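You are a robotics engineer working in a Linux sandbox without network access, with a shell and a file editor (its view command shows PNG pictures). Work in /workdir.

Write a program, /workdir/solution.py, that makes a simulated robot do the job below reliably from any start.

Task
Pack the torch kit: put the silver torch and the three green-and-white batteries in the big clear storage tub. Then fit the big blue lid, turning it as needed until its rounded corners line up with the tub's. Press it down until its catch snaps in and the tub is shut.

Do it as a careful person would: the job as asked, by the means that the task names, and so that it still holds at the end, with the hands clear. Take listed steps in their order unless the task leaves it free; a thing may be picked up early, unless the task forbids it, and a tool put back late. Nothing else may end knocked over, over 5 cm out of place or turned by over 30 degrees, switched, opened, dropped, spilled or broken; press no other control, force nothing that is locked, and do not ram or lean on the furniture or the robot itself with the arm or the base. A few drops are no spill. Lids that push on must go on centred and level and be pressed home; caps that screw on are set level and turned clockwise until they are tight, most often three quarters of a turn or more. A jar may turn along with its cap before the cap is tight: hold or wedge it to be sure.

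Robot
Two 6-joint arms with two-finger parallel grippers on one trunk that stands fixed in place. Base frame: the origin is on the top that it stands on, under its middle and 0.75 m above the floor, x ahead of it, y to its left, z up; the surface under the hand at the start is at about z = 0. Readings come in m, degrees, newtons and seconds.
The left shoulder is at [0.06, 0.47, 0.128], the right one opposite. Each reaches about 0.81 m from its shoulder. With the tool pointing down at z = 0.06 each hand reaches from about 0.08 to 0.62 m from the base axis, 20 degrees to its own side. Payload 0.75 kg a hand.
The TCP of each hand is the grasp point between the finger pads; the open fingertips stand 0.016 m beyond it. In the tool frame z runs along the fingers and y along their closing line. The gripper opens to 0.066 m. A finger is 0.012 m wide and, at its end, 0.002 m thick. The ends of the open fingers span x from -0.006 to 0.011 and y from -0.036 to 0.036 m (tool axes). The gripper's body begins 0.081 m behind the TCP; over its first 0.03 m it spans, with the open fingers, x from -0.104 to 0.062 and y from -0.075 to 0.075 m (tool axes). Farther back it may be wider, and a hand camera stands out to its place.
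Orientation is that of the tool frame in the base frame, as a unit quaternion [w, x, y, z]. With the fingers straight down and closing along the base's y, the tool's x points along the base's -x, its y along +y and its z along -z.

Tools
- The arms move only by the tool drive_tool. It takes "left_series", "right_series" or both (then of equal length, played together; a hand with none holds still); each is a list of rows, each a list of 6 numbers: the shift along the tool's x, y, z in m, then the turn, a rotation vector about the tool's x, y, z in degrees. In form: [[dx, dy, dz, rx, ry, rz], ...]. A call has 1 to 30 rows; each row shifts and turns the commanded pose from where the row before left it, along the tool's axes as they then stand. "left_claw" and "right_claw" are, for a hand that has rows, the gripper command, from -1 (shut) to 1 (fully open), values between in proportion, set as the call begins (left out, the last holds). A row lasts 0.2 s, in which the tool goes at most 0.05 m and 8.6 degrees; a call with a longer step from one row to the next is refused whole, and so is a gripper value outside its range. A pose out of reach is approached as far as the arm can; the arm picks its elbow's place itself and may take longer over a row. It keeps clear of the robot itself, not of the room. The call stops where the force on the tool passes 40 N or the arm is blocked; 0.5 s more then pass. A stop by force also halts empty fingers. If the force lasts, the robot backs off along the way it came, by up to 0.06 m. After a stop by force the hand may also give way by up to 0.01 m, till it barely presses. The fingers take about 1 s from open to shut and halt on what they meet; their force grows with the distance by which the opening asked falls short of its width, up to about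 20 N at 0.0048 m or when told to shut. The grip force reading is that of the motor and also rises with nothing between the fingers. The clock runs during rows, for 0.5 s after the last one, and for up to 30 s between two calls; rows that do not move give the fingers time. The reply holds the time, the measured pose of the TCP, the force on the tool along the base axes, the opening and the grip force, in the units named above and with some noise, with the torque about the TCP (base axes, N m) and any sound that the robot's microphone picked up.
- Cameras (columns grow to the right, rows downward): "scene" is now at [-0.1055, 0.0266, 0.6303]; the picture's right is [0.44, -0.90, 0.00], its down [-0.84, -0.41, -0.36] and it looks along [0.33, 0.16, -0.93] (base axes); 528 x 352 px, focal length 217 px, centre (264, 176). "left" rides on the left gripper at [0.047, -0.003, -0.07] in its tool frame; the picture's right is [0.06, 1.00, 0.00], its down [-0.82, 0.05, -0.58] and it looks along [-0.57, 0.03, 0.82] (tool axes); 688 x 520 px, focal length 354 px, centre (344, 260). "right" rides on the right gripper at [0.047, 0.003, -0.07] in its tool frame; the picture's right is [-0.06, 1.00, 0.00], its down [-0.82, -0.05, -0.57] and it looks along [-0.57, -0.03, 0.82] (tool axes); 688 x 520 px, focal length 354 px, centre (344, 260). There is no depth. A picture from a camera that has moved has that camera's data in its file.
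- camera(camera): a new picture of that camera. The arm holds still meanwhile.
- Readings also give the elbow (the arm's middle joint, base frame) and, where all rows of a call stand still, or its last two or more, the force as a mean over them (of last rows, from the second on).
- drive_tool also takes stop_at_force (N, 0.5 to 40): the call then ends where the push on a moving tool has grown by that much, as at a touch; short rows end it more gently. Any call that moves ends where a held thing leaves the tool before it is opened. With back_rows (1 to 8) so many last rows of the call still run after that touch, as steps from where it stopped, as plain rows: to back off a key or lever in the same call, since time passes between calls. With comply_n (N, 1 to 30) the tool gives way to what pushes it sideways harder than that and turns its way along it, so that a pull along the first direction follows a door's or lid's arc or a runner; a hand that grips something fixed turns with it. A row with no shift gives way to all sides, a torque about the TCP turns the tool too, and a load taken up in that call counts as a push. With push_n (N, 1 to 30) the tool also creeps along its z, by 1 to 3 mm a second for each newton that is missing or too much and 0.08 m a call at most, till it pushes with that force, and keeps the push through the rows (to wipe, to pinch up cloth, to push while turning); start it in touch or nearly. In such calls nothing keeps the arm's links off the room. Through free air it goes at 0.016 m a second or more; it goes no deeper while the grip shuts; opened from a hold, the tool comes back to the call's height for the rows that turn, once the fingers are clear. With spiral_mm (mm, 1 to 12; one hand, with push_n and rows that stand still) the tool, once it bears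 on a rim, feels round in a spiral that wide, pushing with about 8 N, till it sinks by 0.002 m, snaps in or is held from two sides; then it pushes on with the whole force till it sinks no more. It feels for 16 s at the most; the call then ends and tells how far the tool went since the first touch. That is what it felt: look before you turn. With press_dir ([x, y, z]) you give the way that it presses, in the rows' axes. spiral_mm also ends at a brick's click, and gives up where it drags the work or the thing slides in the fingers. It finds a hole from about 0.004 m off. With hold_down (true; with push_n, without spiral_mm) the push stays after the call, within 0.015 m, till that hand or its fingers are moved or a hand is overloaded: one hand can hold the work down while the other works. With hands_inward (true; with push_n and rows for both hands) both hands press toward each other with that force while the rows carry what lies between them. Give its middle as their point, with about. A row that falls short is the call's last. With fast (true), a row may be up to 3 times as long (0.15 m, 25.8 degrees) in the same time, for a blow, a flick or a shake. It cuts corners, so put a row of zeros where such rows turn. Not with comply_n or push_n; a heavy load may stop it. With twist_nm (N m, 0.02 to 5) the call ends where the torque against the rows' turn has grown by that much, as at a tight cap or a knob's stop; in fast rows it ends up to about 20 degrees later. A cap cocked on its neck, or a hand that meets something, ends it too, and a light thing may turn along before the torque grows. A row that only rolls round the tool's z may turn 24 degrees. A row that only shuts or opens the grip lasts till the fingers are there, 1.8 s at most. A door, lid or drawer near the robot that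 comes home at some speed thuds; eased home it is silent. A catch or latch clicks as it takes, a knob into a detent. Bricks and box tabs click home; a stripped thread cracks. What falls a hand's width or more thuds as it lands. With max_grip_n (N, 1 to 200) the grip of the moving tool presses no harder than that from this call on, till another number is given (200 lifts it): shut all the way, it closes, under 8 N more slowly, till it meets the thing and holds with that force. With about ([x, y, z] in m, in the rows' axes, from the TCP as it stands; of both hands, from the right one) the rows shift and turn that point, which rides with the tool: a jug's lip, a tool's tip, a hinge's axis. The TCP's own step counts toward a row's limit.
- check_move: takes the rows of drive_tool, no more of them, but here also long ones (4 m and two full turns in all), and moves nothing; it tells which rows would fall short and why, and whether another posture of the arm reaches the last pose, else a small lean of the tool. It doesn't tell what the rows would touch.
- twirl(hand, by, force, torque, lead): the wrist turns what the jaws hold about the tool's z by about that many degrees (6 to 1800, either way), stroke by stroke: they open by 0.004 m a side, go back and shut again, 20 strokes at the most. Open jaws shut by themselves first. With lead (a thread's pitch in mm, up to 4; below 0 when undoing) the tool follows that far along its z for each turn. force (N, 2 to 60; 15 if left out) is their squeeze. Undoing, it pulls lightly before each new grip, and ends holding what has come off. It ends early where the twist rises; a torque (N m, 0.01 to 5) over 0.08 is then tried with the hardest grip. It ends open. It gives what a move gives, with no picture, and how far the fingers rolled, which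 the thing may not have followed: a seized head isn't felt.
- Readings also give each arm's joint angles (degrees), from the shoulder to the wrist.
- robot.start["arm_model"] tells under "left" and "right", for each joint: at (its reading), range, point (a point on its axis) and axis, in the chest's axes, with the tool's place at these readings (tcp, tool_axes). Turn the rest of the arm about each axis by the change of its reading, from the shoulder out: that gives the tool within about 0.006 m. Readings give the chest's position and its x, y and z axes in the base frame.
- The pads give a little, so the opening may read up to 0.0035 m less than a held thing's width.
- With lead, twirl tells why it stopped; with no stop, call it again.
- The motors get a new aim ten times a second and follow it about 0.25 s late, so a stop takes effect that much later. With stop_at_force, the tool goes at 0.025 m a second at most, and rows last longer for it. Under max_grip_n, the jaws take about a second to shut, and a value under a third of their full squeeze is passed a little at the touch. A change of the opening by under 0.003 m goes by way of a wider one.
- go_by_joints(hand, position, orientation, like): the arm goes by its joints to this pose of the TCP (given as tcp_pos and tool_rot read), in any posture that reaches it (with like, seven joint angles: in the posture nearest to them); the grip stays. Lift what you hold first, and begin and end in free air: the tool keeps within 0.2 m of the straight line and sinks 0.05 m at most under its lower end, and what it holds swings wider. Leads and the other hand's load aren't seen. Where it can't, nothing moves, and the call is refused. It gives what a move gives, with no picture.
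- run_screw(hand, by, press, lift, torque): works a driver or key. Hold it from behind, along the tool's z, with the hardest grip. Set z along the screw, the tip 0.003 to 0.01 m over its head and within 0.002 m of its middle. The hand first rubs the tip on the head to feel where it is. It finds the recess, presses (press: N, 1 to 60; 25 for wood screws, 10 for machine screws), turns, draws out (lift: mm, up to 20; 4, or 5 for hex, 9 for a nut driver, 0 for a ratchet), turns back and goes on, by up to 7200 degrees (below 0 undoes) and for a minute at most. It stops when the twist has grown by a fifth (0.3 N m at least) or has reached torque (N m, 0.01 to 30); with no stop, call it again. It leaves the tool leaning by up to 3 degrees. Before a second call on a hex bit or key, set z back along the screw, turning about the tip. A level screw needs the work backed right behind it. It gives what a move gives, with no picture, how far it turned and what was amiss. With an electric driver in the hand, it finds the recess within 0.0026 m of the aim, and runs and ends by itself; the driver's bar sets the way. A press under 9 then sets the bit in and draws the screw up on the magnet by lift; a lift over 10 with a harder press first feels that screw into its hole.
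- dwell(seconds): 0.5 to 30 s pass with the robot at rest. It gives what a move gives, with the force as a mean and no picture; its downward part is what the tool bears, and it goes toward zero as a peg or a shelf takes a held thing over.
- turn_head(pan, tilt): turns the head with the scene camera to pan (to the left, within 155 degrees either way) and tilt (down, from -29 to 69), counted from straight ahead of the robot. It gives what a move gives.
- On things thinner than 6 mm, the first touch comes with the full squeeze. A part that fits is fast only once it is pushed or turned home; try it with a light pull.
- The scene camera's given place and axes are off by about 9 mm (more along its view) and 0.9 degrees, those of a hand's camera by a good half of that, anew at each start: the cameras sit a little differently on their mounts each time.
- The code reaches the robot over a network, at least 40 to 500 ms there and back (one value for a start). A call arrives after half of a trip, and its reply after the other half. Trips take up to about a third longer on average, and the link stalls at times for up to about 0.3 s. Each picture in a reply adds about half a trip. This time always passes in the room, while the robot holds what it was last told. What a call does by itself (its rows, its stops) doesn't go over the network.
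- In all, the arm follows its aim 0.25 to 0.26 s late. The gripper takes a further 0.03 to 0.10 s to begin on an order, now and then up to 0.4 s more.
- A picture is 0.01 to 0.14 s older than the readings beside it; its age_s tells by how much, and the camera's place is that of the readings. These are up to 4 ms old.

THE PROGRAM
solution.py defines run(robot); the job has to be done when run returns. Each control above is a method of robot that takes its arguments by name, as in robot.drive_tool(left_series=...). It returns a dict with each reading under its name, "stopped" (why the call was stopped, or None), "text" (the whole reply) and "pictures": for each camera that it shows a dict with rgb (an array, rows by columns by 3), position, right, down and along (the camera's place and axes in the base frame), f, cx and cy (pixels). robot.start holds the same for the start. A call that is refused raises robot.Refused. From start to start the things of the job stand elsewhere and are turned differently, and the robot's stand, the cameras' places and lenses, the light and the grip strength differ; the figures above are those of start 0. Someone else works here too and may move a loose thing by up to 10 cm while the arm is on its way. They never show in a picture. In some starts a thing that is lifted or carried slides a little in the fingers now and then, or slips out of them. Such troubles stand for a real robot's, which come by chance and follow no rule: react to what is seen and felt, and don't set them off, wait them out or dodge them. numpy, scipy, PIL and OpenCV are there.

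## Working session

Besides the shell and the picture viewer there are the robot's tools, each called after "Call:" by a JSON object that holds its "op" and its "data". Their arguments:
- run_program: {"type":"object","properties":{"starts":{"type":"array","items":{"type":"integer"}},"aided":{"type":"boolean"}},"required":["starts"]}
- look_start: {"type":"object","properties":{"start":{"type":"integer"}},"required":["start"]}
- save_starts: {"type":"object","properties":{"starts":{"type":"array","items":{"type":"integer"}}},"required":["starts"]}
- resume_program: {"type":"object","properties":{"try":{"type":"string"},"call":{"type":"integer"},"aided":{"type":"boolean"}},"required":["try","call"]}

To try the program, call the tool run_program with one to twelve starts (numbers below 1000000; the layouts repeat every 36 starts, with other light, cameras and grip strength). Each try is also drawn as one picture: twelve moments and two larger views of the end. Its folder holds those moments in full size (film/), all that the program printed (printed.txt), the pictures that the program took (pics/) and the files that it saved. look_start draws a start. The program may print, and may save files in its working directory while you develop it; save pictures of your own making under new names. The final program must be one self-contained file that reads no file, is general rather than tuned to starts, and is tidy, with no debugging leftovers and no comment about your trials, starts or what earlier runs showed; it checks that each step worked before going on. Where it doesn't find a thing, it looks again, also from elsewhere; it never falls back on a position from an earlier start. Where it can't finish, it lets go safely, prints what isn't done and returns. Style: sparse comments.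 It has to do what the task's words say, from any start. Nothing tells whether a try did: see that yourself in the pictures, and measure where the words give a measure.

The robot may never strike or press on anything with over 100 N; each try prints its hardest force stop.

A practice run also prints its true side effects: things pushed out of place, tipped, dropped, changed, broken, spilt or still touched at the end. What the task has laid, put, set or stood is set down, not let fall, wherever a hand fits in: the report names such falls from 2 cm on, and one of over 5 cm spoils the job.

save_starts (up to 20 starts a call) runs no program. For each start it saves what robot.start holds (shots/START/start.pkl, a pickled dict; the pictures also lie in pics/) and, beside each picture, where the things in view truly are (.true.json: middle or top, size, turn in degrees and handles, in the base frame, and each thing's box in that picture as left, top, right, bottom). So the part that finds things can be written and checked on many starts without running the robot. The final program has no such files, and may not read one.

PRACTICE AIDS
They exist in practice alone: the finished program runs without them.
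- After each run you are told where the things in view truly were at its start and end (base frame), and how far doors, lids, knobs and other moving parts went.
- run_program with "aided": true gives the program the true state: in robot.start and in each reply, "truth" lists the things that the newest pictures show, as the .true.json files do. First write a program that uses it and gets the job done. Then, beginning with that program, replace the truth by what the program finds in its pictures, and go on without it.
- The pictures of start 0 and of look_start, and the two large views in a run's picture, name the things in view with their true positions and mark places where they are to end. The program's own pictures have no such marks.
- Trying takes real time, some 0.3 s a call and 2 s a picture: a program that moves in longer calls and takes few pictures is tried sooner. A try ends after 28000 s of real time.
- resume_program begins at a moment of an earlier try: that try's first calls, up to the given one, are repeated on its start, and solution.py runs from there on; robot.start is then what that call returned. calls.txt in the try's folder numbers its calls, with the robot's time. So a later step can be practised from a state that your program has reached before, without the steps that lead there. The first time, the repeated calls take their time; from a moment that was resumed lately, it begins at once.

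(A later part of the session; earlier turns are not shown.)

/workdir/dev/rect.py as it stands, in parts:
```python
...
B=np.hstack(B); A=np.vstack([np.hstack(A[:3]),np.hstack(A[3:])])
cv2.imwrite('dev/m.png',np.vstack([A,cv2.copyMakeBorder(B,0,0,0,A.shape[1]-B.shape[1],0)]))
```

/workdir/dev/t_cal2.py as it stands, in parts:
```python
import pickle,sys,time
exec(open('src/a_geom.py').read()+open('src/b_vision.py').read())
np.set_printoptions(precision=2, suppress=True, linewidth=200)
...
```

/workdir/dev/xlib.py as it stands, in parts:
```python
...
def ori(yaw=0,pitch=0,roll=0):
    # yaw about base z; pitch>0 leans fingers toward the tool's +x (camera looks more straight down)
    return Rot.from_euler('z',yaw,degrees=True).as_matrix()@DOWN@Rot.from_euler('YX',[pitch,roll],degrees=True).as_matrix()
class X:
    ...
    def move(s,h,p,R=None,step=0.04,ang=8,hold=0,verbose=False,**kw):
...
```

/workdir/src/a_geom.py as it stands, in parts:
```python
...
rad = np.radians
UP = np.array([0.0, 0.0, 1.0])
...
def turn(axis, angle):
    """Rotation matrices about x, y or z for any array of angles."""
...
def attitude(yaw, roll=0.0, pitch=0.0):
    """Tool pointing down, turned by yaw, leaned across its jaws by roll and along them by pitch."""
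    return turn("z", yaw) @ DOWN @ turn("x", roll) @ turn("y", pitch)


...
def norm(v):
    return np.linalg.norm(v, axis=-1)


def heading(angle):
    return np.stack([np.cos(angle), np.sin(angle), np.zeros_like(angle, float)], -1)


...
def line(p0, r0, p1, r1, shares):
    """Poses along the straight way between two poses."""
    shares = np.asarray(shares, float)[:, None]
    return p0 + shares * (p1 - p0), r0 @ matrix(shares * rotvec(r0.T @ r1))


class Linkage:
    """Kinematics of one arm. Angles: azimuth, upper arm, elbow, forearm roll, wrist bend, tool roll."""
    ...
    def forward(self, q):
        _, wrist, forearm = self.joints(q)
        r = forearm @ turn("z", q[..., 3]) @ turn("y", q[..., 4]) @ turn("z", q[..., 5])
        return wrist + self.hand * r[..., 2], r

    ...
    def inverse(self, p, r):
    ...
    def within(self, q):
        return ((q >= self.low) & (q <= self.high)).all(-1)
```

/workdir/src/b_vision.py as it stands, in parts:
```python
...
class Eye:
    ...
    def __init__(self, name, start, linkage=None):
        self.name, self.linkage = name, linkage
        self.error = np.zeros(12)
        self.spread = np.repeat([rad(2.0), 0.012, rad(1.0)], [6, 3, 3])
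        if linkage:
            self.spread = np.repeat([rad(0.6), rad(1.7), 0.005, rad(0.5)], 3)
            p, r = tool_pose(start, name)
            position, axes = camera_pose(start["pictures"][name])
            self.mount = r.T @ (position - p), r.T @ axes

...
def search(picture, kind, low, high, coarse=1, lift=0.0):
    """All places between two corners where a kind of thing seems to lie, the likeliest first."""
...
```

```bash
cd /workdir && sed -i 's/^TUB_RINGS = .*/TUB_RINGS = ((0.1206, 0.1085), (0.1206, 0.095), (0.0947, 0.0037), (0.0639, 0.0031))/' src/a_geom.py && python - <<'E'
s=open('src/b_vision.py').read()
s=s.replace("self.spread = np.repeat([rad(0.6), rad(1.7), 0.005, rad(0.5)], 3)","self.spread = np.repeat([rad(0.6), rad(1.6), 0.004, 0.009, rad(0.5)], [3, 3, 2, 1, 3])")
open('src/b_vision.py','w').write(s)
E
cat dev/e9.py; cat runs/014_start2/printed.txt | cut -c1-220 | head -70
```

```text
def run(robot):
    x=X(robot)
    h='right'
    def tr(tag=''):
        r=x.last
        t=[t for t in r['truth'] if t['name']=='blue tub lid'][0]
        u=[t for t in r['truth'] if t['name']=='clear storage tub'][0]
        mp,mR=x.pose(h)
        if tag: print('  ',tag,'d',np.round((np.array(t['centre'])-u['centre'])[:2]*1e3),'z',t['centre'][2],'dyaw',t['yaw']-u['yaw'],'tilt',t['tilt'],t['foot_top_z'],'tub',u['centre'][:2],'tcpz',mp[2],'w',x.last[h+'_width'],'Fz',r[h+'_ft_force'][2])
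        return t,u
    x.mute=True
    def goto(OFF,z,g=1.0):
        t,u=tr()
        dy=(u['yaw']+OFF[2]-t['yaw']+45)%90-45
        Rz=Rot.from_euler('z',dy*0.8,degrees=True).as_matrix()
        c=np.array(t['centre']); p,R=x.cmd[h]
        x.move(h,c+g*(np.array([u['centre'][0]+OFF[0]*1e-3,u['centre'][1]+OFF[1]*1e-3,z])-c)+Rz@(p-c),Rz@R,step=0.004,hold=4)
    for OFF in [(5,0,0),(-5,0,0),(3,0,0),(-3,0,0),(0,5,0),(0,-5,0),(0,3,0),(0,-3,0),(0,0,6),(0,0,-4),(0,0,0)]:
        print('OFF',OFF)
        for z in (0.135,0.128,0.124,0.122): goto(OFF,z)
        tr('above')
        for i in range(7):
            x.rel(h,[0,0,-0.003],step=0.003); t,u=tr()
            if t['centre'][2]<0.1105 or x.last[h+'_ft_force'][2]>10: break
        tr('down')
        x.rel(h,[0,0,0.04],step=0.005)
        if x.last[h+'_width']<0.005: break
    x.save()
OFF (5, 0, 0)
   above d [6. 0.] z 0.123 dyaw 0.0 tilt 2 [0.111, 0.135] tub [0.29, 0.069] tcpz 0.1359 w 0.0165 Fz -0.1
   down d [6. 5.] z 0.117 dyaw 0.0 tilt 1 [0.108, 0.126] tub [0.29, 0.069] tcpz 0.1289 w 0.0164 Fz 11.6
OFF (-5, 0, 0)
   above d [-7. -1.] z 0.124 dyaw 0.0 tilt 0 [0.115, 0.133] tub [0.291, 0.069] tcpz 0.1387 w 0.0159 Fz 1.5
   down d [-5.  0.] z 0.116 dyaw 0.0 tilt 1 [0.106, 0.126] tub [0.291, 0.069] tcpz 0.1281 w 0.0159 Fz 7.0
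OFF (3, 0, 0)
   above d [3. 0.] z 0.126 dyaw 0.0 tilt 0 [0.118, 0.134] tub [0.289, 0.067] tcpz 0.1411 w 0.0157 Fz 1.8
   down d [ 4. -1.] z 0.119 dyaw 0.0 tilt 1 [0.108, 0.129] tub [0.289, 0.067] tcpz 0.1309 w 0.0157 Fz 6.5
OFF (-3, 0, 0)
   above d [-4.  0.] z 0.128 dyaw 0.0 tilt 0 [0.12, 0.135] tub [0.289, 0.067] tcpz 0.142 w 0.0157 Fz 1.2
   down d [-4.  1.] z 0.116 dyaw 0.0 tilt 1 [0.106, 0.126] tub [0.289, 0.067] tcpz 0.1288 w 0.0157 Fz 6.2
OFF (0, 5, 0)
   above d [1. 5.] z 0.128 dyaw 0.0 tilt 1 [0.118, 0.139] tub [0.288, 0.066] tcpz 0.1423 w 0.0157 Fz 5.1
   down d [2. 5.] z 0.116 dyaw 0.0 tilt 0 [0.108, 0.125] tub [0.288, 0.067] tcpz 0.13 w 0.0156 Fz 11.8
OFF (0, -5, 0)
   above d [ 0. -6.] z 0.125 dyaw 0.0 tilt 2 [0.111, 0.139] tub [0.288, 0.067] tcpz 0.1441 w 0.0156 Fz -0.6
   down d [-1. -5.] z 0.12 dyaw 0.0 tilt 1 [0.111, 0.13] tub [0.288, 0.067] tcpz 0.1361 w 0.0156 Fz 5.0
OFF (0, 3, 0)
   above d [-1.  3.] z 0.12 dyaw 0.0 tilt 1 [0.111, 0.128] tub [0.288, 0.067] tcpz 0.1349 w 0.0154 Fz 5.0
   down d [0. 2.] z 0.11 dyaw 0.0 tilt 1 [0.1, 0.119] tub [0.289, 0.068] tcpz 0.1253 w 0.0154 Fz 6.7
OFF (0, -3, 0)
   above d [ 0. -2.] z 0.128 dyaw 0.0 tilt 1 [0.119, 0.137] tub [0.288, 0.066] tcpz 0.1462 w 0.0145 Fz 4.9
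   down d [ 0. -2.] z 0.11 dyaw 0.0 tilt 0 [0.102, 0.117] tub [0.288, 0.066] tcpz 0.1276 w 0.0144 Fz 5.9
OFF (0, 0, 6)
   above d [0. 0.] z 0.124 dyaw 6.0 tilt 4 [0.106, 0.143] tub [0.288, 0.063] tcpz 0.1512 w 0.0144 Fz 0.6
   down d [0. 0.] z 0.12 dyaw 6.0 tilt 3 [0.106, 0.134] tub [0.288, 0.063] tcpz 0.1436 w 0.0144 Fz 5.9
OFF (0, 0, -4)
   above d [-1.  0.] z 0.119 dyaw -4.0 tilt 2 [0.105, 0.133] tub [0.288, 0.06] tcpz 0.1334 w 0.0122 Fz 3.0
   down d [0. 2.] z 0.113 dyaw -4.0 tilt 3 [0.098, 0.128] tub [0.289, 0.062] tcpz 0.1254 w 0.0125 Fz 11.9
OFF (0, 0, 0)
   above d [0. 0.] z 0.127 dyaw 0.0 tilt 4 [0.11, 0.145] tub [0.289, 0.06] tcpz 0.1373 w 0.0118 Fz 4.7
   down d [0. 1.] z 0.117 dyaw 0.0 tilt 5 [0.098, 0.136] tub [0.289, 0.06] tcpz 0.1253 w 0.0118 Fz 12.4
```

```bash
cd /workdir && cat dev/e8.py; cat runs/013_start2/printed.txt | cut -c1-200 | head -30; cat dev/e7.py | head -50; cat runs/012_start2/printed.txt | cut -c1-200 | grep -v "^right\|^servo" | head -60
```

```text
def run(robot):
    x=X(robot)
    h='right'
    def tr(tag=''):
        r=x.last
        t=[t for t in r['truth'] if t['name']=='blue tub lid'][0]
        u=[t for t in r['truth'] if t['name']=='clear storage tub'][0]
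        mp,mR=x.pose(h)
        if tag: print('  ',tag,'d',np.round((np.array(t['centre'])-u['centre'])[:2]*1e3),'z',t['centre'][2],'dyaw',t['yaw']-u['yaw'],'tilt',t['tilt'],t['foot_top_z'],'tub',u['centre'][:2],u['tilt'],'tcpz',mp[2],'w',x.last[h+'_width'],'F',r[h+'_ft_force'])
        return t,u
    x.mute=True
    for z in (0.135,0.128,0.124):
        t,u=tr()
        dy=(u['yaw']+OFF[2]-t['yaw']+45)%90-45
        Rz=Rot.from_euler('z',dy,degrees=True).as_matrix()
        c=np.array(t['centre']); p,R=x.cmd[h]
        x.move(h,np.array([u['centre'][0]+OFF[0],u['centre'][1]+OFF[1],z])+Rz@(p-c),Rz@R,step=0.005,hold=3)
    tr('above')
    for i in range(6):
        x.rel(h,[0,0,-0.003],step=0.002); t,u=tr('down')
        if x.pose(h)[0][2]<0.1255: break
    x.rel(h,[0,0,0.004],hold=5,right_claw=-0.1); tr('open')
    x.rel(h,[0,0,0.06],step=0.01)
    t,u=tr('released'); x.cam('left'); x.cam('scene')
    x.move(h,[t['centre'][0],t['centre'][1]-0.01,0.19],ori(0,0,-22),right_claw=-0.9)
    x.rel(h,[0,0,-0.035],step=0.005); tr('over')
    for i in range(14):
        r=x.rel(h,[0,0,-0.005],step=0.002)
        tr('press')
        if r['stopped'] or r[h+'_ft_force'][2]>28: break
    x.rel(h,[0,0,0.08])
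    tr('end')
    x.save()
   above d [7. 1.] z 0.126 dyaw 0.0 tilt 2 [0.113, 0.138] tub [0.29, 0.069] 0 tcpz 0.1383 w 0.0165 F [-2.9, -8.5, 1.5]
   down d [7. 2.] z 0.125 dyaw 0.0 tilt 2 [0.111, 0.138] tub [0.29, 0.069] 0 tcpz 0.1371 w 0.0165 F [-1.8, -3.9, 4.0]
   down d [7. 4.] z 0.124 dyaw 0.0 tilt 3 [0.109, 0.138] tub [0.29, 0.069] 0 tcpz 0.1352 w 0.0165 F [-0.3, 2.8, 5.6]
   down d [7. 5.] z 0.122 dyaw 0.0 tilt 2 [0.107, 0.136] tub [0.29, 0.069] 0 tcpz 0.1329 w 0.0165 F [-1.0, 2.8, 6.0]
   down d [7. 4.] z 0.119 dyaw 0.0 tilt 1 [0.107, 0.131] tub [0.29, 0.069] 0 tcpz 0.1307 w 0.0165 F [0.1, 2.4, 7.4]
   down d [8. 4.] z 0.117 dyaw 0.0 tilt 1 [0.107, 0.126] tub [0.29, 0.07] 0 tcpz 0.129 w 0.0165 F [-1.4, 2.0, 9.0]
   down d [8. 4.] z 0.117 dyaw 0.0 tilt 1 [0.106, 0.128] tub [0.29, 0.07] 0 tcpz 0.1284 w 0.0164 F [0.6, 8.8, 12.4]
   open d [7. 6.] z 0.115 dyaw 0.0 tilt 0 [0.107, 0.123] tub [0.29, 0.072] 0 tcpz 0.1268 w 0.0301 F [0.7, -3.1, 3.0]
   released d [6. 4.] z 0.115 dyaw 0.0 tilt 0 [0.107, 0.123] tub [0.29, 0.072] 0 tcpz 0.1647 w 0.0303 F [0.4, 0.0, -8.7]
   over d [6. 4.] z 0.115 dyaw 0.0 tilt 0 [0.107, 0.123] tub [0.29, 0.072] 0 tcpz 0.1454 w 0.0044 F [7.4, 14.3, 5.5]
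   press d [6. 4.] z 0.115 dyaw 0.0 tilt 0 [0.107, 0.123] tub [0.29, 0.072] 0 tcpz 0.1394 w 0.0044 F [7.6, 14.1, 6.2]
   press d [6. 4.] z 0.115 dyaw 0.0 tilt 0 [0.107, 0.123] tub [0.29, 0.072] 0 tcpz 0.1347 w 0.0044 F [5.9, 13.0, 5.5]
   press d [6. 4.] z 0.115 dyaw 0.0 tilt 0 [0.107, 0.123] tub [0.29, 0.072] 0 tcpz 0.1322 w 0.0043 F [10.8, 19.0, 10.3]
   press d [7. 5.] z 0.115 dyaw 0.0 tilt 0 [0.107, 0.123] tub [0.29, 0.073] 0 tcpz 0.1323 w 0.0043 F [9.0, 16.5, 13.2]
   press d [6. 5.] z 0.115 dyaw 0.0 tilt 0 [0.107, 0.123] tub [0.291, 0.073] 0 tcpz 0.1322 w 0.0043 F [9.9, 15.8, 15.4]
   press d [6. 5.] z 0.115 dyaw 0.0 tilt 0 [0.107, 0.123] tub [0.291, 0.073] 0 tcpz 0.1322 w 0.0041 F [8.0, 14.0, 17.7]
   press d [7. 5.] z 0.115 dyaw 0.0 tilt 0 [0.107, 0.123] tub [0.291, 0.074] 0 tcpz 0.132 w 0.0041 F [7.2, 13.2, 19.2]
   press d [7. 6.] z 0.115 dyaw 0.0 tilt 0 [0.107, 0.123] tub [0.291, 0.074] 0 tcpz 0.132 w 0.0041 F [5.9, 12.1, 21.0]
   press d [7. 5.] z 0.115 dyaw 1.0 tilt 0 [0.107, 0.123] tub [0.291, 0.075] 0 tcpz 0.1319 w 0.004 F [4.3, 10.0, 22.9]
   press d [7. 5.] z 0.115 dyaw 1.0 tilt 0 [0.107, 0.123] tub [0.291, 0.076] 0 tcpz 0.1317 w 0.0041 F [3.9, 7.3, 26.4]
   press d [7. 6.] z 0.115 dyaw 0.0 tilt 0 [0.107, 0.123] tub [0.291, 0.077] 0 tcpz 0.1316 w 0.0039 F [5.1, 9.5, 28.3]
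   end d [6. 3.] z 0.115 dyaw 0.0 tilt 0 [0.107, 0.123] tub [0.291, 0.077] 0 tcpz 0.1763 w 0.0042 F [-11.1, -22.7, -7.6]
def run(robot):
    x=X(robot)
    h='right'
    def lid(tag=None):
        t=[t for t in x.last['truth'] if t['name']=='blue tub lid'][0]
        mp,mR=x.pose(h)
        if tag: print('   %-6s'%tag,t['centre'],t['yaw'],'tilt',t['tilt'],t['foot_top_z'],'tcp',mp,'w',x.last[h+'_width'],'g',x.last[h+'_gripper_force'])
        return t
    x.quiet=True; x.mute=True
    for roll,pitch,push in TR:
        print('=== roll',roll,'pitch',pitch,'push',push)
        t=lid(); c=np.array(t['centre']); yaw=(t['yaw']+45)%90-45
        R=ori(yaw,0,roll)@Rot.from_euler('y',pitch,degrees=True).as_matrix()
        off=-R[:,2]*0.014; off[2]=0
        g=np.array([c[0],c[1],0.05])+off-ori(yaw)[:,1]*0.120
        x.cmd[h]=x.pose(h); x.move(h,g+[0,0,0.03],R); x.servo(h,g+[0,0,0.02],R,n=1)
        x.quiet=True; x.rel(h,[0,0,-0.02],right_claw=0.05)
        x.rel(h,[0,0,-0.05],step=0.002,stop_at_force=11)
        x.rel(h,[0,0,0],hold=3,right_claw=-0.33)
        x.rel(h,[0,0,-0.014],step=0.001,stop_at_force=11)
        lid('touch')
        x.rel(h,[0,0,-push],hold=6,right_claw=-1)
        lid('grip')
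        if PICS: x.cam(h)
        ok=True
        for dz in (0.03,0.03,0.03):
            r=x.rel(h,[0,0,dz],step=0.005); lid('up')
            if r[h+'_width']<0.005: ok=False; break
        if ok:
            if PICS: x.cam(h)
            x.rel(h,[0,0,0.04],step=0.04); r=x.rel(h,[0,0,-0.04],step=0.04); lid('shake')
            x.rel(h,[0,0,-0.05],step=0.01)
            x.rel(h,[0,0,-0.05],step=0.002,stop_at_force=11)
        x.rel(h,[0,0,0.002],hold=5,right_claw=0)
        x.rel(h,[0,0,0.04],step=0.01)
    x.save()
PICS=False
TR=[(0,0,0),(0,0,0.003),(8,0,0.002),(-7,0,0.003),(-14,0,0.003),(-22,0,0.003),(0,35,0.002),(-8,35,0.002),(-8,-20,0.002),(-8,-35,0.002),(-14,-35,0.002),(-8,-50,0.002)]
   grip lid [0.291, -0.213, 0.007] -90.0 0 [0.0, 0.015] tub [([0.29, 0.069], -90.0)] tcp [ 0.2877 -0.3404  0.0218] w 0.0166 F [1.3, -1.3, 2.4]
   up lid [0.293, -0.218, 0.156] -92.0 1 [0.145, 0.167] tub [([0.29, 0.069], -90.0)] tcp [ 0.2806 -0.3427  0.1698] w 0.016 F [3.5, 1.3, -10.4]
   over lid [0.289, 0.07, 0.165] -91.0 2 [0.152, 0.179] tub [([0.29, 0.069], -90.0)] tcp [ 0.2795 -0.0571  0.1775] w 0.016 F [-3.8, -16.4, -5.6]
   down lid [0.292, 0.073, 0.147] -91.0 2 [0.133, 0.161] tub [([0.29, 0.069], -90.0)] tcp [ 0.2841 -0.0544  0.1579] w 0.016 F [0.6, 3.0, 5.6]
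   down lid [0.289, 0.07, 0.132] -90.0 2 [0.118, 0.145] tub [([0.29, 0.069], -90.0)] tcp [ 0.2835 -0.0577  0.1431] w 0.016 F [-0.5, 2.3, 6.4]
   down lid [0.291, 0.068, 0.124] -90.0 2 [0.111, 0.137] tub [([0.29, 0.069], -90.0)] tcp [ 0.2856 -0.0587  0.1357] w 0.016 F [0.1, 2.4, 4.6]
   down lid [0.291, 0.068, 0.119] -90.0 2 [0.106, 0.132] tub [([0.29, 0.069], -90.0)] tcp [ 0.286  -0.0598  0.1309] w 0.016 F [0.0, 3.3, 5.4]
   down lid [0.292, 0.068, 0.117] -90.0 2 [0.104, 0.13] tub [([0.29, 0.069], -90.0)] tcp [ 0.2864 -0.0598  0.1286] w 0.016 F [0.4, 2.6, 6.8]
   down lid [0.292, 0.068, 0.112] -90.0 1 [0.101, 0.124] tub [([0.29, 0.069], -90.0)] tcp [ 0.2866 -0.0593  0.1235] w 0.0162 F [0.2, 3.2, 6.2]
   down lid [0.292, 0.069, 0.11] -89.0 2 [0.098, 0.122] tub [([0.29, 0.069], -90.0)] tcp [ 0.287  -0.0583  0.12  ] w 0.0162 F [2.2, 5.8, 8.7]
   down lid [0.292, 0.07, 0.111] -89.0 2 [0.098, 0.124] tub [([0.29, 0.069], -90.0)] tcp [ 0.2876 -0.0576  0.1201] w 0.0162 F [-0.1, 1.7, 9.7]
   open lid [0.291, 0.075, 0.109] -88.0 1 [0.098, 0.119] tub [([0.29, 0.072], -90.0)] tcp [ 0.2879 -0.0585  0.1179] w 0.0329 F [-0.5, 2.1, 8.6]
   >> ['heard: snap']
   released lid [0.29, 0.072, 0.107] -89.0 0 [0.1, 0.114] tub [([0.291, 0.072], -90.0)] tcp [ 0.286  -0.0621  0.1532] w 0.0333 F [1.1, -1.0, -9.2]
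   touch lid [0.291, 0.073, 0.107] -89.0 0 [0.1, 0.114] tub [([0.291, 0.074], -90.0)] tcp [0.2838 0.0616 0.1257] w 0.0024 F [-9.4, -19.5, -7.0]
   press lid [0.291, 0.073, 0.107] -89.0 0 [0.1, 0.114] tub [([0.291, 0.074], -90.0)] tcp [0.2834 0.0608 0.126 ] w 0.0024 F [-6.3, -17.4, -1.3]
   press lid [0.291, 0.073, 0.107] -89.0 0 [0.1, 0.114] tub [([0.291, 0.074], -90.0)] tcp [0.2843 0.063  0.125 ] w 0.0024 F [2.5, 5.5, 6.5]
   press lid [0.291, 0.075, 0.107] -89.0 0 [0.1, 0.114] tub [([0.291, 0.075], -90.0)] tcp [0.2846 0.064  0.124 ] w 0.0026 F [8.1, 15.3, 17.2]
   press lid [0.291, 0.075, 0.107] -89.0 0 [0.1, 0.114] tub [([0.292, 0.075], -90.0)] tcp [0.2847 0.0643 0.1239] w 0.0025 F [7.5, 15.2, 18.4]
   press lid [0.292, 0.075, 0.107] -89.0 0 [0.1, 0.114] tub [([0.292, 0.076], -90.0)] tcp [0.2848 0.0645 0.1239] w 0.0025 F [5.4, 13.9, 20.4]
   press lid [0.292, 0.076, 0.107] -89.0 0 [0.1, 0.114] tub [([0.292, 0.077], -90.0)] tcp [0.2854 0.0659 0.124 ] w 0.0025 F [5.1, 11.9, 23.7]
   press lid [0.293, 0.078, 0.107] -89.0 0 [0.1, 0.114] tub [([0.293, 0.078], -90.0)] tcp [0.2859 0.0671 0.1241] w 0.0026 F [5.3, 11.8, 26.3]
   press lid [0.293, 0.079, 0.107] -89.0 0 [0.1, 0.114] tub [([0.293, 0.079], -90.0)] tcp [0.2862 0.0675 0.1238] w 0.0024 F [6.8, 12.3, 29.2]
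   press lid [0.294, 0.08, 0.107] -89.0 0 [0.1, 0.114] tub [([0.294, 0.081], -90.0)] tcp [0.2868 0.0691 0.1238] w 0.0024 F [5.5, 13.4, 33.6]
   press lid [0.294, 0.082, 0.107] -89.0 0 [0.1, 0.114] tub [([0.294, 0.082], -90.0)] tcp [0.2871 0.0707 0.1239] w 0.0023 F [6.1, 13.8, 35.7]
   end lid [0.292, 0.076, 0.107] -88.0 0 [0.1, 0.114] tub [([0.292, 0.076], -90.0)] tcp [0.2841 0.0602 0.1562] w 0.0026 F [-9.2, -22.7, -6.7]
```

```bash
cd /workdir && cat > dev/e11.py <<'E'
def run(robot):
    import re
    x=X(robot); x.mute=True; h='left'
    K=Linkage(robot.start['arm_model'][h],np.array(robot.start['chest position']))
    rng=np.random.default_rng(1); data=[]
    x.move(h,[0.2,0.3,0.2],ori(-50))
    def ask(qs,tag,op):
        rows=[];cur=x.cmd[h]
        for pp,RR in zip(*K.forward(qs)):
            rows+=x.rows(h,pp,RR,n=1,frm=cur); cur=(pp,RR)
        try: t=robot.check_move(left_series=rows)['text']
        except robot.Refused as e: t='REFUSED '+str(e)
        data.append((tag,op,qs,t))
    for op in (0.066,0.03):
        x.move(h,x.cmd[h][0],hold=6,left_claw=op/0.033-1)
        q0=K.inverse(*x.cmd[h]); n=0
        while n<260:
            az=rad(rng.uniform(-140,45)); z=rng.uniform(0.008,0.024) if n%4 else rng.uniform(0.02,0.25)
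            spin=[0,0,0,0,np.pi,np.pi/2,-np.pi/2,rng.uniform(-3,3)][rng.integers(8)]
            R=attitude(az+rad(rng.uniform(-60,60)),rad(rng.uniform(-10,10)),rad(rng.uniform(0,55)))@turn('z',spin)
            P=K.shoulder*[1,1,0]+np.linspace(0.19,0.075,24)[:,None]*heading(az)+z*UP
            qs=K.inverse(P,np.broadcast_to(R,(24,3,3)))
            if not K.within(qs[:4]).all() or abs(np.diff(qs,axis=0)).max()>0.5: continue
            ask(np.vstack([q0+np.linspace(0,1,6)[1:-1,None]*(qs[0]-q0),qs]),'base',op); n+=1
    n=0
    while n<300:
        q=rng.uniform(K.low,K.high); q[0]=rad(rng.uniform(-130,40)); q[3]=rad(rng.uniform(-120,120))
        p,R=K.forward(q)
        if p[2]<0.02 or p[2]>0.55 or R[2,2]>0.2: continue
        ask(q0+np.linspace(0,1,29)[1:,None]*(q-q0),'free',op); n+=1
    pickle.dump(data,open('self.pkl','wb'))
    for d in data[:6]+data[-6:]: print(d[3][:400])
    print(np.degrees(K.low),np.degrees(K.high))
E
cat src/a_geom.py dev/xlib.py dev/e11.py > solution.py
```

```text
(no output)
```

Call:
{"op": "run_program", "data": {"starts": [6]}}

```text
start 6: the program ran to its end; ended at 178 s after 823 calls; force stops 0; side effects: none; picture: runs/016_start6/film.png
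truly, at the start (base frame, m): torch middle [0.231, 0.139, 0.022], turned 47.0 degrees; clear storage tub middle [0.29, -0.08, 0.054], turned -90.0 degrees; battery middle [0.108, 0.202, 0.007], turned -67.0 degrees; battery middle [0.271, 0.286, 0.007], turned 160.0 degrees; battery middle [0.17, 0.259, 0.007], turned -30.0 degrees; eraser middle [0.34, 0.3, 0.006], turned -90.0 degrees; surface spray bottle middle [0.325, 0.57, 0.112], turned 0.0 degrees; blue tub lid middle [0.29, -0.37, 0.007], turned -90.0 degrees
truly, at the end (base frame, m): torch middle [0.231, 0.139, 0.022], turned 47.0 degrees; clear storage tub middle [0.29, -0.08, 0.054], turned -90.0 degrees; battery middle [0.108, 0.202, 0.007], turned -67.0 degrees; battery middle [0.271, 0.286, 0.007], turned 160.0 degrees; battery middle [0.17, 0.259, 0.007], turned -30.0 degrees; eraser middle [0.34, 0.3, 0.006], turned -90.0 degrees; surface spray bottle middle [0.325, 0.57, 0.112], turned 0.0 degrees; blue tub lid middle [0.29, -0.37, 0.007], turned -90.0 degrees
left hand would fall short: row 19, 20, 21, 22, 23, 24, 25, 26, 27, 28 (row 19: the arm would meet the robot's body; short by 0.008 m and 0.0 degrees; no clear posture reaches the last pose from here)
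left hand would fall short: row 12, 13, 14, 15, 16, 17, 18, 19, 20, 21, 22, 23, 24, 25, 26, 27, 28 (row 12: the arm would meet the robot's body; short by 0.005 m and 0.0 degrees; no clear posture reaches the last pose from here)
left hand would fall short: row 21, 22, 23, 24, 25, 26, 27, 28 (row 21: the arm would meet the robot's body; short by 0.005 m and 0.0 degrees; no clear posture reaches the last pose from here)
left hand would fall short: row 18, 19, 20, 21, 22, 23, 24, 25, 26, 27, 28 (row 18: the arm would meet the robot's body; short by 0.005 m and 0.0 degrees; no clear posture reaches the last pose from here)
every row is in reach
left hand would fall short: row 16, 17, 18, 19, 20, 21, 22, 23, 24, 25, 26, 27, 28 (row 16: the arm would meet the robot's body; short by 0.004 m and 0.0 degrees; no clear posture reaches the last pose from here)
left hand would fall short: row 19, 20 (row 19: the arm can't take that pose from this posture; short by 0.029 m and 6.0 degrees; another posture of the arm reaches the last pose)
every row is in reach
left hand would fall short: row 16, 17, 18, 19, 20, 21, 22, 23, 24, 25, 26, 27, 28 (row 16: the arm can't take that pose from this posture; short by 0.011 m and 4.0 degrees; another posture of the arm reaches the last pose)
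every row is in reach
every row is in reach
every row is in reach
[-172.0086  -89.7819   22.     -171.9653   15.     -172.0461] [171.9914  78.2181 163.7944 172.0347 122.9588 171.9539]
```

```bash
cd /workdir && cat > dev/selfc.py <<'E'
import pickle,re,collections
exec(open('src/a_geom.py').read())
np.set_printoptions(precision=3, suppress=True, linewidth=200)
S=pickle.load(open('shots/6/start.pkl','rb')); D=pickle.load(open('runs/016_start6/self.pkl','rb'))
K=Linkage(S['arm_model']['left'],np.array(S['chest position']))
rec=[]
for tag,op,qs,t in D:
    m=re.search(r'\(row (\d+): (.*?); short by ([\d.]+) m',t)
    rec.append((tag,op,qs,int(m[1])-1 if m else None,m[2] if m else t[:20],float(m[3]) if m else 0))
if __name__=='__main__':
  print(collections.Counter((r[0],r[4]) for r in rec))
  print('free failures')
  for r in rec:
    if r[0]=='free' and r[3] is not None:
        q=r[2][r[3]]; p,R=K.forward(q); print(r[4][:22],np.degrees(q).round(),p,'r %.3f'%norm((p-K.shoulder)[:2]),R[:,2],r[5])
E
python dev/selfc.py | head -70
```

```text
Counter({('base', "the arm would meet the robot's body"): 457, ('free', 'every row is in reac'): 238, ('base', 'every row is in reac'): 63, ('free', "the arm would meet the robot's body"): 37, ('free', "the arm can't take that pose from this posture"): 18, ('free', 'the arm would meet the other arm'): 4, ('free', 'joint 5 at its end (1 is at the shoulder)'): 2, ('free', 'joint 1 at its end (1 is at the shoulder)'): 1})
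free failures
the arm would meet the [-107.   28.   56.   76.   38.   86.] [-0.    -0.139  0.419] r 0.612 [ 0.337 -0.94  -0.059] 0.005
the arm would meet the [-120.  -12.  145.   22.   54.   -6.] [0.045 0.321 0.031] r 0.150 [ 0.307 -0.071 -0.949] 0.008
the arm would meet the [-90.   6. 126.  -8. 100.  42.] [0.033 0.373 0.109] r 0.101 [-0.147  0.781 -0.606] 0.01
the arm can't take tha [-11. -70. 142. -85. 108.  42.] [-0.031  0.295  0.291] r 0.198 [-0.439 -0.882 -0.173] 0.006
the arm can't take tha [-112.  -69.  139.  -36.   32. -122.] [-0.066  0.32   0.316] r 0.196 [-0.637 -0.762 -0.118] 0.004
the arm can't take tha [-92. -48.  97.  57.  60.  96.] [0.199 0.326 0.524] r 0.200 [ 0.697 -0.716 -0.034] 0.006
the arm can't take tha [-84. -43.  88.  -2. 101.  14.] [0.067 0.352 0.4  ] r 0.118 [ 0.03  -0.563 -0.826] 0.006
the arm would meet the [-100.   17.   94.   51.   55.   29.] [0.107 0.018 0.174] r 0.455 [ 0.569 -0.449 -0.689] 0.023
the arm would meet the [-91.  34.  60. -35.  67.  60.] [-0.056 -0.068  0.209] r 0.550 [-0.528 -0.341 -0.778] 0.03
the arm can't take tha [-94. -65. 133. -92. 113.  13.] [-0.118  0.558  0.347] r 0.199 [-0.894  0.431 -0.124] 0.01
the arm would meet the [-79. -22. 137. -17. 103. 106.] [0.012 0.421 0.136] r 0.068 [-0.392  0.531 -0.751] 0.011
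the arm would meet the [-92.   4.  78. -80.  54. -84.] [-0.114  0.037  0.464] r 0.467 [-0.818 -0.573 -0.058] 0.013
the arm can't take tha [  9. -41.  84.   2. 109.  72.] [0.156 0.492 0.401] r 0.098 [ 0.46   0.108 -0.881] 0.006
the arm would meet the [-84.  24.  80. -40.  67.  65.] [-0.01   0.006  0.179] r 0.470 [-0.564 -0.259 -0.784] 0.015
the arm would meet the [ -59.  -52.  146.  -31.   70. -141.] [0.036 0.322 0.13 ] r 0.150 [-0.27  -0.499 -0.824] 0.006
the arm would meet the [-103.   35.   70.   28.  100.  -60.] [0.067 0.076 0.143] r 0.394 [ 0.542  0.292 -0.788] 0.015
the arm would meet the [-103.   40.   61.   25.   56.  -97.] [ 0.005 -0.102  0.134] r 0.575 [ 0.257 -0.462 -0.849] 0.029
the arm would meet the [-102.  -19.  146.  -54.   81. -125.] [-0.117  0.409  0.128] r 0.187 [-0.737  0.389 -0.553] 0.01
the arm would meet the [-53.  21. 136. -25.  71.   4.] [0.053 0.349 0.012] r 0.121 [-0.722  0.289 -0.629] 0.016
the arm would meet the [-50. -23. 145.  46. 104.  51.] [0.183 0.541 0.164] r 0.142 [ 0.179  0.882 -0.436] 0.005
the arm would meet the [-99. -41. 146.  48.  97.  53.] [0.201 0.417 0.161] r 0.150 [ 0.773  0.17  -0.61 ] 0.003
the arm would meet the [-84.  36.  65. -58.  73. -41.] [-0.046 -0.056  0.208] r 0.537 [-0.783 -0.273 -0.559] 0.012
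the arm can't take tha [ -5. -55. 109.  54. 102. -66.] [0.1   0.624 0.363] r 0.159 [ 0.244  0.766 -0.595] 0.026
the arm would meet the [-37. -44. 157.  57.  73. -53.] [0.216 0.553 0.111] r 0.177 [ 0.531  0.604 -0.595] 0.007
the arm can't take tha [ -0. -60. 121.  97. 113.  12.] [-0.02   0.653  0.407] r 0.199 [-0.395  0.915 -0.088] 0.013
the arm would meet the [ -25.  -79.  160.   -4.   30. -149.] [0.223 0.388 0.162] r 0.182 [ 0.835 -0.421 -0.355] 0.004
the arm would meet the [-13.   3. 128.  18.  92.  23.] [0.182 0.505 0.097] r 0.126 [-0.569  0.45  -0.688] 0.009
the arm can't take tha [-80. -47.  97. -18.  91.  -8.] [0.023 0.336 0.381] r 0.139 [-0.189 -0.651 -0.735] 0.006
the arm would meet the [-13.   2. 133.  13.  78. -33.] [0.18  0.486 0.057] r 0.121 [-0.48   0.334 -0.811] 0.012
joint 5 at its end (1  [-91. -46.  90.  45.  93.  91.] [0.2   0.386 0.452] r 0.164 [ 0.702 -0.478 -0.528] 0.016
the arm would meet the [-59. -31. 152.  28.  29. 132.] [0.204 0.318 0.071] r 0.210 [ 0.464 -0.332 -0.821] 0.005
the arm would meet the [-44.  10. 128.  17.  89.  48.] [0.186 0.433 0.078] r 0.131 [-0.297  0.692 -0.657] 0.009
the arm would meet the [ -89.   35.   73.  -24.   95. -112.] [-0.017  0.078  0.122] r 0.399 [-0.415  0.342 -0.843] 0.007
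the arm would meet the [ 11. -16. 156. -57.  28.  67.] [0.258 0.429 0.028] r 0.203 [ 0.451 -0.309 -0.837] 0.011
joint 5 at its end (1  [-54. -52. 106.  73.  89. -76.] [0.236 0.554 0.448] r 0.195 [ 0.88   0.417 -0.226] 0.009
the arm can't take tha [  21.  -61.  124.   27.  106. -103.] [0.054 0.562 0.238] r 0.092 [-0.025  0.46  -0.887] 0.008
the arm would meet the [-66.  31.  65.  10.  37.  14.] [ 0.327 -0.068  0.219] r 0.600 [ 0.396 -0.611 -0.686] 0.006
the arm would meet the [-68.  20. 136. -37.  86.   2.] [-0.018  0.343  0.064] r 0.149 [-0.812  0.427 -0.397] 0.012
the arm can't take tha [-84. -52. 108. -21. 106. -10.] [-0.003  0.401  0.308] r 0.094 [-0.317 -0.325 -0.891] 0.004
the arm would meet the [-100.   44.   63.   71.   60.  -33.] [ 0.116 -0.129  0.182] r 0.602 [ 0.73  -0.542 -0.417] 0.025
the arm would meet the [  1. -54. 148. -42. 103.  64.] [0.057 0.339 0.146] r 0.131 [-0.276 -0.658 -0.7  ] 0.005
the arm would meet the [ 23. -66. 148.  12.  75.  69.] [0.134 0.545 0.118] r 0.105 [ 0.293  0.34  -0.894] 0.005
the arm would meet the [-14. -12. 144. -34.  71.   6.] [0.132 0.343 0.067] r 0.146 [-0.414 -0.439 -0.798] 0.006
the arm can't take tha [-80. -43.  89.  -9.  89. -43.] [0.053 0.322 0.419] r 0.149 [-0.042 -0.711 -0.702] 0.004
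the arm can't take tha [ -2. -63. 127.  -3.  49.  77.] [0.242 0.456 0.316] r 0.182 [ 0.913 -0.072 -0.402] 0.004
the arm would meet the [-83. -12. 148.  66.  80. 130.] [0.252 0.378 0.131] r 0.213 [ 0.872  0.271 -0.407] 0.003
joint 1 at its end (1  [-99. -51. 101. -82. 114. 100.] [-0.11   0.55   0.441] r 0.188 [-0.859  0.366 -0.358] 0.023
the arm would meet the [-76.  41.  39.  42.  61.  25.] [ 0.322 -0.1    0.302] r 0.627 [ 0.714 -0.437 -0.547] 0.016
the arm would meet the [-80.   5. 131. -17.  82. -26.] [0.023 0.346 0.065] r 0.129 [-0.382  0.538 -0.752] 0.016
the arm can't take tha [ -6. -52. 106.  -2.  59.  59.] [0.244 0.447 0.413] r 0.185 [ 0.913 -0.113 -0.391] 0.005
the arm can't take tha [-59. -37.  74.  30. 100.   9.] [0.202 0.427 0.484] r 0.149 [ 0.724 -0.239 -0.647] 0.015
the arm would meet the [-65.  28.  52. -25.  39.   2.] [ 0.273 -0.105  0.363] r 0.613 [ 0.131 -0.892 -0.432] 0.015
the arm would meet the [-95.  27.  68.  32.  42. 105.] [ 0.078 -0.11   0.249] r 0.580 [ 0.287 -0.72  -0.632] 0.022
the arm would meet the [ -66.   41.   47.  -71.  118. -149.] [0.072 0.027 0.311] r 0.443 [-0.949  0.075 -0.306] 0.004
the arm would meet the [-39.   4. 132.  19.  84.  -7.] [0.188 0.451 0.072] r 0.129 [-0.251  0.631 -0.734] 0.012
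the arm would meet the [-96. -65. 132.  17. 108. 102.] [0.114 0.453 0.181] r 0.056 [ 0.269 -0.086 -0.959] 0.008
the arm would meet the [-101.   15.  138.   45.   88.    3.] [0.18  0.354 0.086] r 0.167 [ 0.813  0.466 -0.349] 0.001
the arm can't take tha [  22.  -58.  116.  -60.   61. -118.] [0.233 0.376 0.429] r 0.196 [ 0.879 -0.463 -0.109] 0.009
the arm would meet the [-47.  -9. 134.   8.  95. -78.] [0.128 0.438 0.106] r 0.076 [-0.332  0.554 -0.764] 0.01
the arm would meet the [-77.  26. 135.  57.  90.  93.] [0.253 0.381 0.084] r 0.212 [ 0.699  0.691 -0.186] 0.004
the arm can't take tha [ -8. -52. 103.  80.  93. -36.] [0.094 0.663 0.469] r 0.196 [ 0.207  0.963 -0.174] 0.029
the arm can't take tha [-82. -55. 107.  14.  81.  30.] [0.125 0.348 0.359] r 0.139 [ 0.335 -0.678 -0.655] 0.011
```

```bash
cd /workdir && python - <<'E'
s=open('src/a_geom.py').read()
s=s.replace("""        return ((q >= self.low) & (q <= self.high)).all(-1)""","""        ahead = self.upper * np.sin(q[..., 1]) + self.fore * np.sin(q[..., 1] + q[..., 2])
        return ((q >= self.low) & (q <= self.high)).all(-1) & (ahead > 0.07)""")
open('src/a_geom.py','w').write(s)
E
cat > dev/selfc2.py <<'E'
exec(open('dev/selfc.py').read().split("if __name__")[0])
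FINGER = np.array([(0.004, 0.001, 0.013, 0.003), (0.006, 0.003, 0.004, 0.004), (0.008, 0.005, -0.008, 0.006),
                   (0.010, 0.007, -0.022, 0.008), (0.012, 0.009, -0.038, 0.011), (0.014, 0.012, -0.056, 0.014),
                   (0.009, 0.012, -0.074, 0.013)])
PALM = np.array([(x, y, -0.095, 0.018) for x in (-0.014, 0.01) for y in np.linspace(-0.063, 0.063, 5)]
                + [(x, y, z, r) for x, z, r in ((-0.068, -0.135, 0.021), (-0.097, -0.124, 0.025)) for y in (-0.008, 0.008)]
                + [(0.051, 0, -0.092, 0.014), (0.03, 0, -0.095, 0.012), (-0.01, 0, -0.128, 0.036), (0, 0, -0.17, 0.036), (0, 0, -0.2, 0.042)])
def hand(op): return np.vstack([(FINGER+[0,op/2+0.001,0,0])*[a,b,1,1] for a in (-1,1) for b in (-1,1)]+[PALM])
B=[]
for tag,op,qs,k,why,short in rec:
    if tag=='base' and k is not None and k>=6:
        p,R=K.forward(qs[k]); u=(p-K.shoulder)*[1,1,0]; u/=norm(u); p=p+u*short
        H=hand(op); B.append((H[:,:3]@R.T+p-K.shoulder*[1,1,0],H[:,3],np.arctan2(u[1],u[0]),p,R,K.inverse(p,R),op))
C=np.array([b[0] for b in B]); Rr=np.array([b[1] for b in B]); az=np.array([b[2] for b in B]); Q=np.array([b[5] for b in B]); P=np.array([b[3] for b in B])
def cyl(C,r,z0,z1,cx=0,cy=0):
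    d=np.stack([norm(C[...,:2]-[cx,cy])-r,abs(C[...,2]-(z0+z1)/2)-(z1-z0)/2],-1); return norm(np.maximum(d,0))+np.minimum(d.max(-1),0)
def box(C,hx,hy,z0,z1,rr,cx=0):
    d=np.stack([abs(C[...,0]-cx)-hx,abs(C[...,1])-hy,abs(C[...,2]-(z0+z1)/2)-(z1-z0)/2],-1); return norm(np.maximum(d,0))+np.minimum(d.max(-1),0)-rr
low=P[:,2]<0.03
def report(nm,f,x0):
    o=optimize.least_squares(lambda x:(f(x)-Rr).min(-1)[low]*1e3,x0,loss='soft_l1',x_scale=0.01); r=o.fun
    print(nm,o.x,'cost %.0f'%o.cost,np.percentile(r,[1,5,25,50,75,95,99]).round(1)); return o.x,(f(o.x)-Rr)
x,d=report('cyl',lambda x:cyl(C,*x[:3])-x[3],[0.09,0.04,0.1,0.01])
report('cyl0',lambda x:cyl(C,x[0],-1,x[1])-x[2],[0.09,0.1,0.01])
x2,d2=report('cyloff',lambda x:cyl(C,*x[:3],x[4],x[5])-x[3],[0.09,0.04,0.1,0.01,0,0])
report('box',lambda x:box(C,*x),[0.07,0.07,0.04,0.1,0.02,0])
report('sph',lambda x:norm(C-[x[2],0,x[0]])-x[1],[0.06,0.1,0])
Cw=np.einsum('nkj,nji->nki',C,turn('z',Q[:,0]))
report('boxrot',lambda x:box(Cw,*x),[0.07,0.07,0.04,0.1,0.02,0])
for dd in (d,d2):
  r=dd.min(-1)*1e3; k=dd.argmin(-1)
  for a in range(-140,45,20):
    m=low&(az>rad(a))&(az<=rad(a+20)); print(a,m.sum(),np.percentile(r[m],[10,50,90]).round(1))
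  for j in np.unique(k): m=(k==j); print('sphere',j,hand(0.03)[j],m.sum(),np.percentile(r[m],[10,50,90]).round(1),'z',np.median(C[m,j,2]).round(3)) if m.sum()>5 else 0
E
python dev/selfc2.py
```

```text
cyl [ 0.157 -0.001  0.134 -0.042] cost 1158 [-12.1  -9.5  -3.7   0.    2.7   6.2  10.6]
cyl0 [ 0.407  0.397 -0.298] cost 1891 [-14.9 -11.5  -5.   -0.1   4.9  10.7  14.4]
cyloff [ 0.178 -0.019  0.151 -0.059 -0.003  0.006] cost 981 [-9.4 -7.3 -2.8  0.1  2.4  6.3  9.2]
box [ 0.03   0.02   0.072  0.036  0.089 -0.003] cost 1025 [-9.7 -6.5 -2.7  0.   2.8  7.1  8.9]
sph [0.052 0.113 0.   ] cost 1876 [-22.3 -13.4  -4.7   0.1   4.2   9.5  15.1]
boxrot [ 0.167  0.124 -0.055  0.189 -0.097  0.044] cost 1124 [-11.8  -8.4  -3.3   0.1   2.6   6.3  11.1]
-140 36 [-1.4  1.4 11.3]
-120 45 [-6.1 -0.4  2.9]
-100 37 [-10.5  -5.4   1.3]
-80 32 [-10.9  -4.9  -1.1]
-60 54 [-7.1 -0.4  4.4]
-40 43 [-3.8  0.9  4. ]
-20 39 [-6.2 -0.5  3. ]
0 42 [-4.  -0.4  5. ]
20 50 [-1.3  3.5  6.5]
40 9 [-0.   4.2  6.7]
sphere 0 [-0.004 -0.017  0.013  0.003] 6 [-8.5  1.   9.6] z 0.073
sphere 2 [-0.008 -0.021 -0.008  0.006] 7 [-6.2  2.9  5.9] z 0.042
sphere 3 [-0.01  -0.023 -0.022  0.008] 19 [-7.4 -2.4  1.6] z 0.044
sphere 5 [-0.014 -0.028 -0.056  0.014] 14 [-6.6 -0.1  5.7] z 0.08
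sphere 7 [-0.004  0.017  0.013  0.003] 10 [-2.9  0.3 20.4] z 0.091
sphere 9 [-0.008  0.021 -0.008  0.006] 13 [-4.3 -1.2  0.9] z 0.042
sphere 10 [-0.01   0.023 -0.022  0.008] 10 [-3.2  0.3  3.3] z 0.038
sphere 12 [-0.014  0.028 -0.056  0.014] 19 [-10.7   1.    5. ] z 0.077
sphere 14 [ 0.004 -0.017  0.013  0.003] 7 [-0.5  2.8  9.3] z 0.083
sphere 16 [ 0.008 -0.021 -0.008  0.006] 22 [-5.   1.6 11.6] z 0.036
sphere 17 [ 0.01  -0.023 -0.022  0.008] 49 [-4.7 -0.9  3.1] z 0.04
sphere 18 [ 0.012 -0.025 -0.038  0.011] 14 [-7.6 -3.   0.6] z 0.044
sphere 19 [ 0.014 -0.028 -0.056  0.014] 35 [-5.5 -0.2  4.6] z 0.077
sphere 21 [0.004 0.017 0.013 0.003] 13 [-5.8  1.8  6.5] z 0.089
sphere 22 [0.006 0.019 0.004 0.004] 8 [-2.1  2.1  5.2] z 0.043
sphere 23 [ 0.008  0.021 -0.008  0.006] 34 [-3.7  2.6  4.1] z 0.036
sphere 24 [ 0.01   0.023 -0.022  0.008] 53 [-7.1  0.2  3.9] z 0.039
sphere 25 [ 0.012  0.025 -0.038  0.011] 16 [-9.7 -3.2  4. ] z 0.051
sphere 26 [ 0.014  0.028 -0.056  0.014] 38 [-9.9  0.4  5.3] z 0.076
sphere 33 [ 0.01  -0.063 -0.095  0.018] 17 [-5.7 -0.1  6.3] z 0.108
sphere 37 [ 0.01   0.063 -0.095  0.018] 12 [-6.9  0.1  4.3] z 0.104
sphere 42 [ 0.051  0.    -0.092  0.014] 6 [-1.7  2.3 22.2] z 0.109
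-140 36 [-1.5  1.7  9.2]
-120 45 [-4.4  0.3  3.1]
-100 37 [-7.7 -2.5  2.4]
-80 32 [-8.2 -2.7  0.7]
-60 54 [-5.2  2.   6.4]
-40 43 [-3.   2.8  5.5]
-20 39 [-6.2 -0.2  4.5]
0 42 [-4.  -1.3  2.9]
20 50 [-3.8 -0.3  3.2]
40 9 [-2.7  0.2  1.8]
sphere 0 [-0.004 -0.017  0.013  0.003] 7 [-7.3  3.5  9.3] z 0.07
sphere 2 [-0.008 -0.021 -0.008  0.006] 9 [-7.9 -4.7  4.6] z 0.042
sphere 3 [-0.01  -0.023 -0.022  0.008] 17 [-5.5 -0.5  2.9] z 0.043
sphere 5 [-0.014 -0.028 -0.056  0.014] 14 [-3.8  0.9  4.8] z 0.082
sphere 7 [-0.004  0.017  0.013  0.003] 11 [-2.  -0.5 21.1] z 0.093
sphere 9 [-0.008  0.021 -0.008  0.006] 13 [-4.5 -2.5  0.7] z 0.042
sphere 10 [-0.01   0.023 -0.022  0.008] 10 [-1.9 -0.4  2.7] z 0.038
sphere 12 [-0.014  0.028 -0.056  0.014] 17 [-8.  -0.9  4.3] z 0.079
sphere 14 [ 0.004 -0.017  0.013  0.003] 7 [-1.7  2.  10.5] z 0.081
sphere 15 [ 0.006 -0.019  0.004  0.004] 6 [-5.   0.9  3.2] z 0.039
sphere 16 [ 0.008 -0.021 -0.008  0.006] 31 [-5.3  1.3  4.3] z 0.035
sphere 17 [ 0.01  -0.023 -0.022  0.008] 39 [-3.3 -0.1  3. ] z 0.039
sphere 18 [ 0.012 -0.025 -0.038  0.011] 16 [-6.3 -1.3  2.6] z 0.045
sphere 19 [ 0.014 -0.028 -0.056  0.014] 34 [-5.   0.4  5.7] z 0.077
sphere 21 [0.004 0.017 0.013 0.003] 11 [-5.7  0.3  6.8] z 0.088
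sphere 22 [0.006 0.019 0.004 0.004] 7 [-1.9  2.   2.8] z 0.041
sphere 23 [ 0.008  0.021 -0.008  0.006] 36 [-2.2  2.3  5.6] z 0.035
sphere 24 [ 0.01   0.023 -0.022  0.008] 52 [-5.4 -0.9  2.9] z 0.039
sphere 25 [ 0.012  0.025 -0.038  0.011] 17 [-6.7 -3.4  1.2] z 0.051
sphere 26 [ 0.014  0.028 -0.056  0.014] 40 [-7.9  0.1  3.9] z 0.076
sphere 32 [-0.014  0.063 -0.095  0.018] 8 [-3.1  1.7  5.8] z 0.111
sphere 33 [ 0.01  -0.063 -0.095  0.018] 16 [-5.  -1.9  7.2] z 0.107
sphere 37 [ 0.01   0.063 -0.095  0.018] 9 [-6.1 -1.2  2.9] z 0.102
```

```bash
cd /workdir && cat > dev/selfc3.py <<'E'
exec(open('dev/selfc2.py').read().split("def cyl")[0])
im=np.full((1100,1800,3),255,np.uint8); s=4000
for c,r,a in zip(C,Rr,az):
    rr=norm(c[:,:2])
    for j in range(len(r)):
        if rr[j]-r[j]<0.15:
            col=(200,100,0) if j<28 else (0,0,255) if j in (42,43) else (0,160,0)
            cv2.circle(im,(int(rr[j]*s)-150,int(1000-c[j,2]*s)),int(r[j]*s),col,1)
for k in np.arange(0.04,0.2,0.02): cv2.line(im,(int(k*s)-150,0),(int(k*s)-150,1000),(150,150,150)); cv2.putText(im,'%d'%(k*1e3+.5),(int(k*s)-160,1020),0,.5,0)
for k in np.arange(0,0.26,0.02): cv2.line(im,(0,int(1000-k*s)),(640,int(1000-k*s)),(150,150,150)); cv2.putText(im,'%d'%(k*1e3+.5),(0,int(1000-k*s)),0,.5,0)
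im[:,700:]=255
for n,(z0,z1) in enumerate(((0,0.012),(0.012,0.03),(0.03,0.055),(0.055,0.09))):
    o=np.array([950+(n%2)*550,275+(n//2)*550])
    for c,r in zip(C,Rr):
        for j in range(len(r)):
            if z0<c[j,2]<=z1 and norm(c[j,:2])-r[j]<0.135: cv2.circle(im,tuple((o+c[j,:2]*[2000,-2000]).astype(int)),int(r[j]*2000),(200,100,0),1)
    for k in (0.08,0.1,0.12): cv2.circle(im,tuple(o),int(k*2000),(0,0,255),1)
    cv2.putText(im,'z %g-%g'%(z0,z1),tuple(o-[50,0]),0,.6,0)
cv2.imwrite('dev/m.png',im)
E
python dev/selfc3.py
```

```text
(no output)
```

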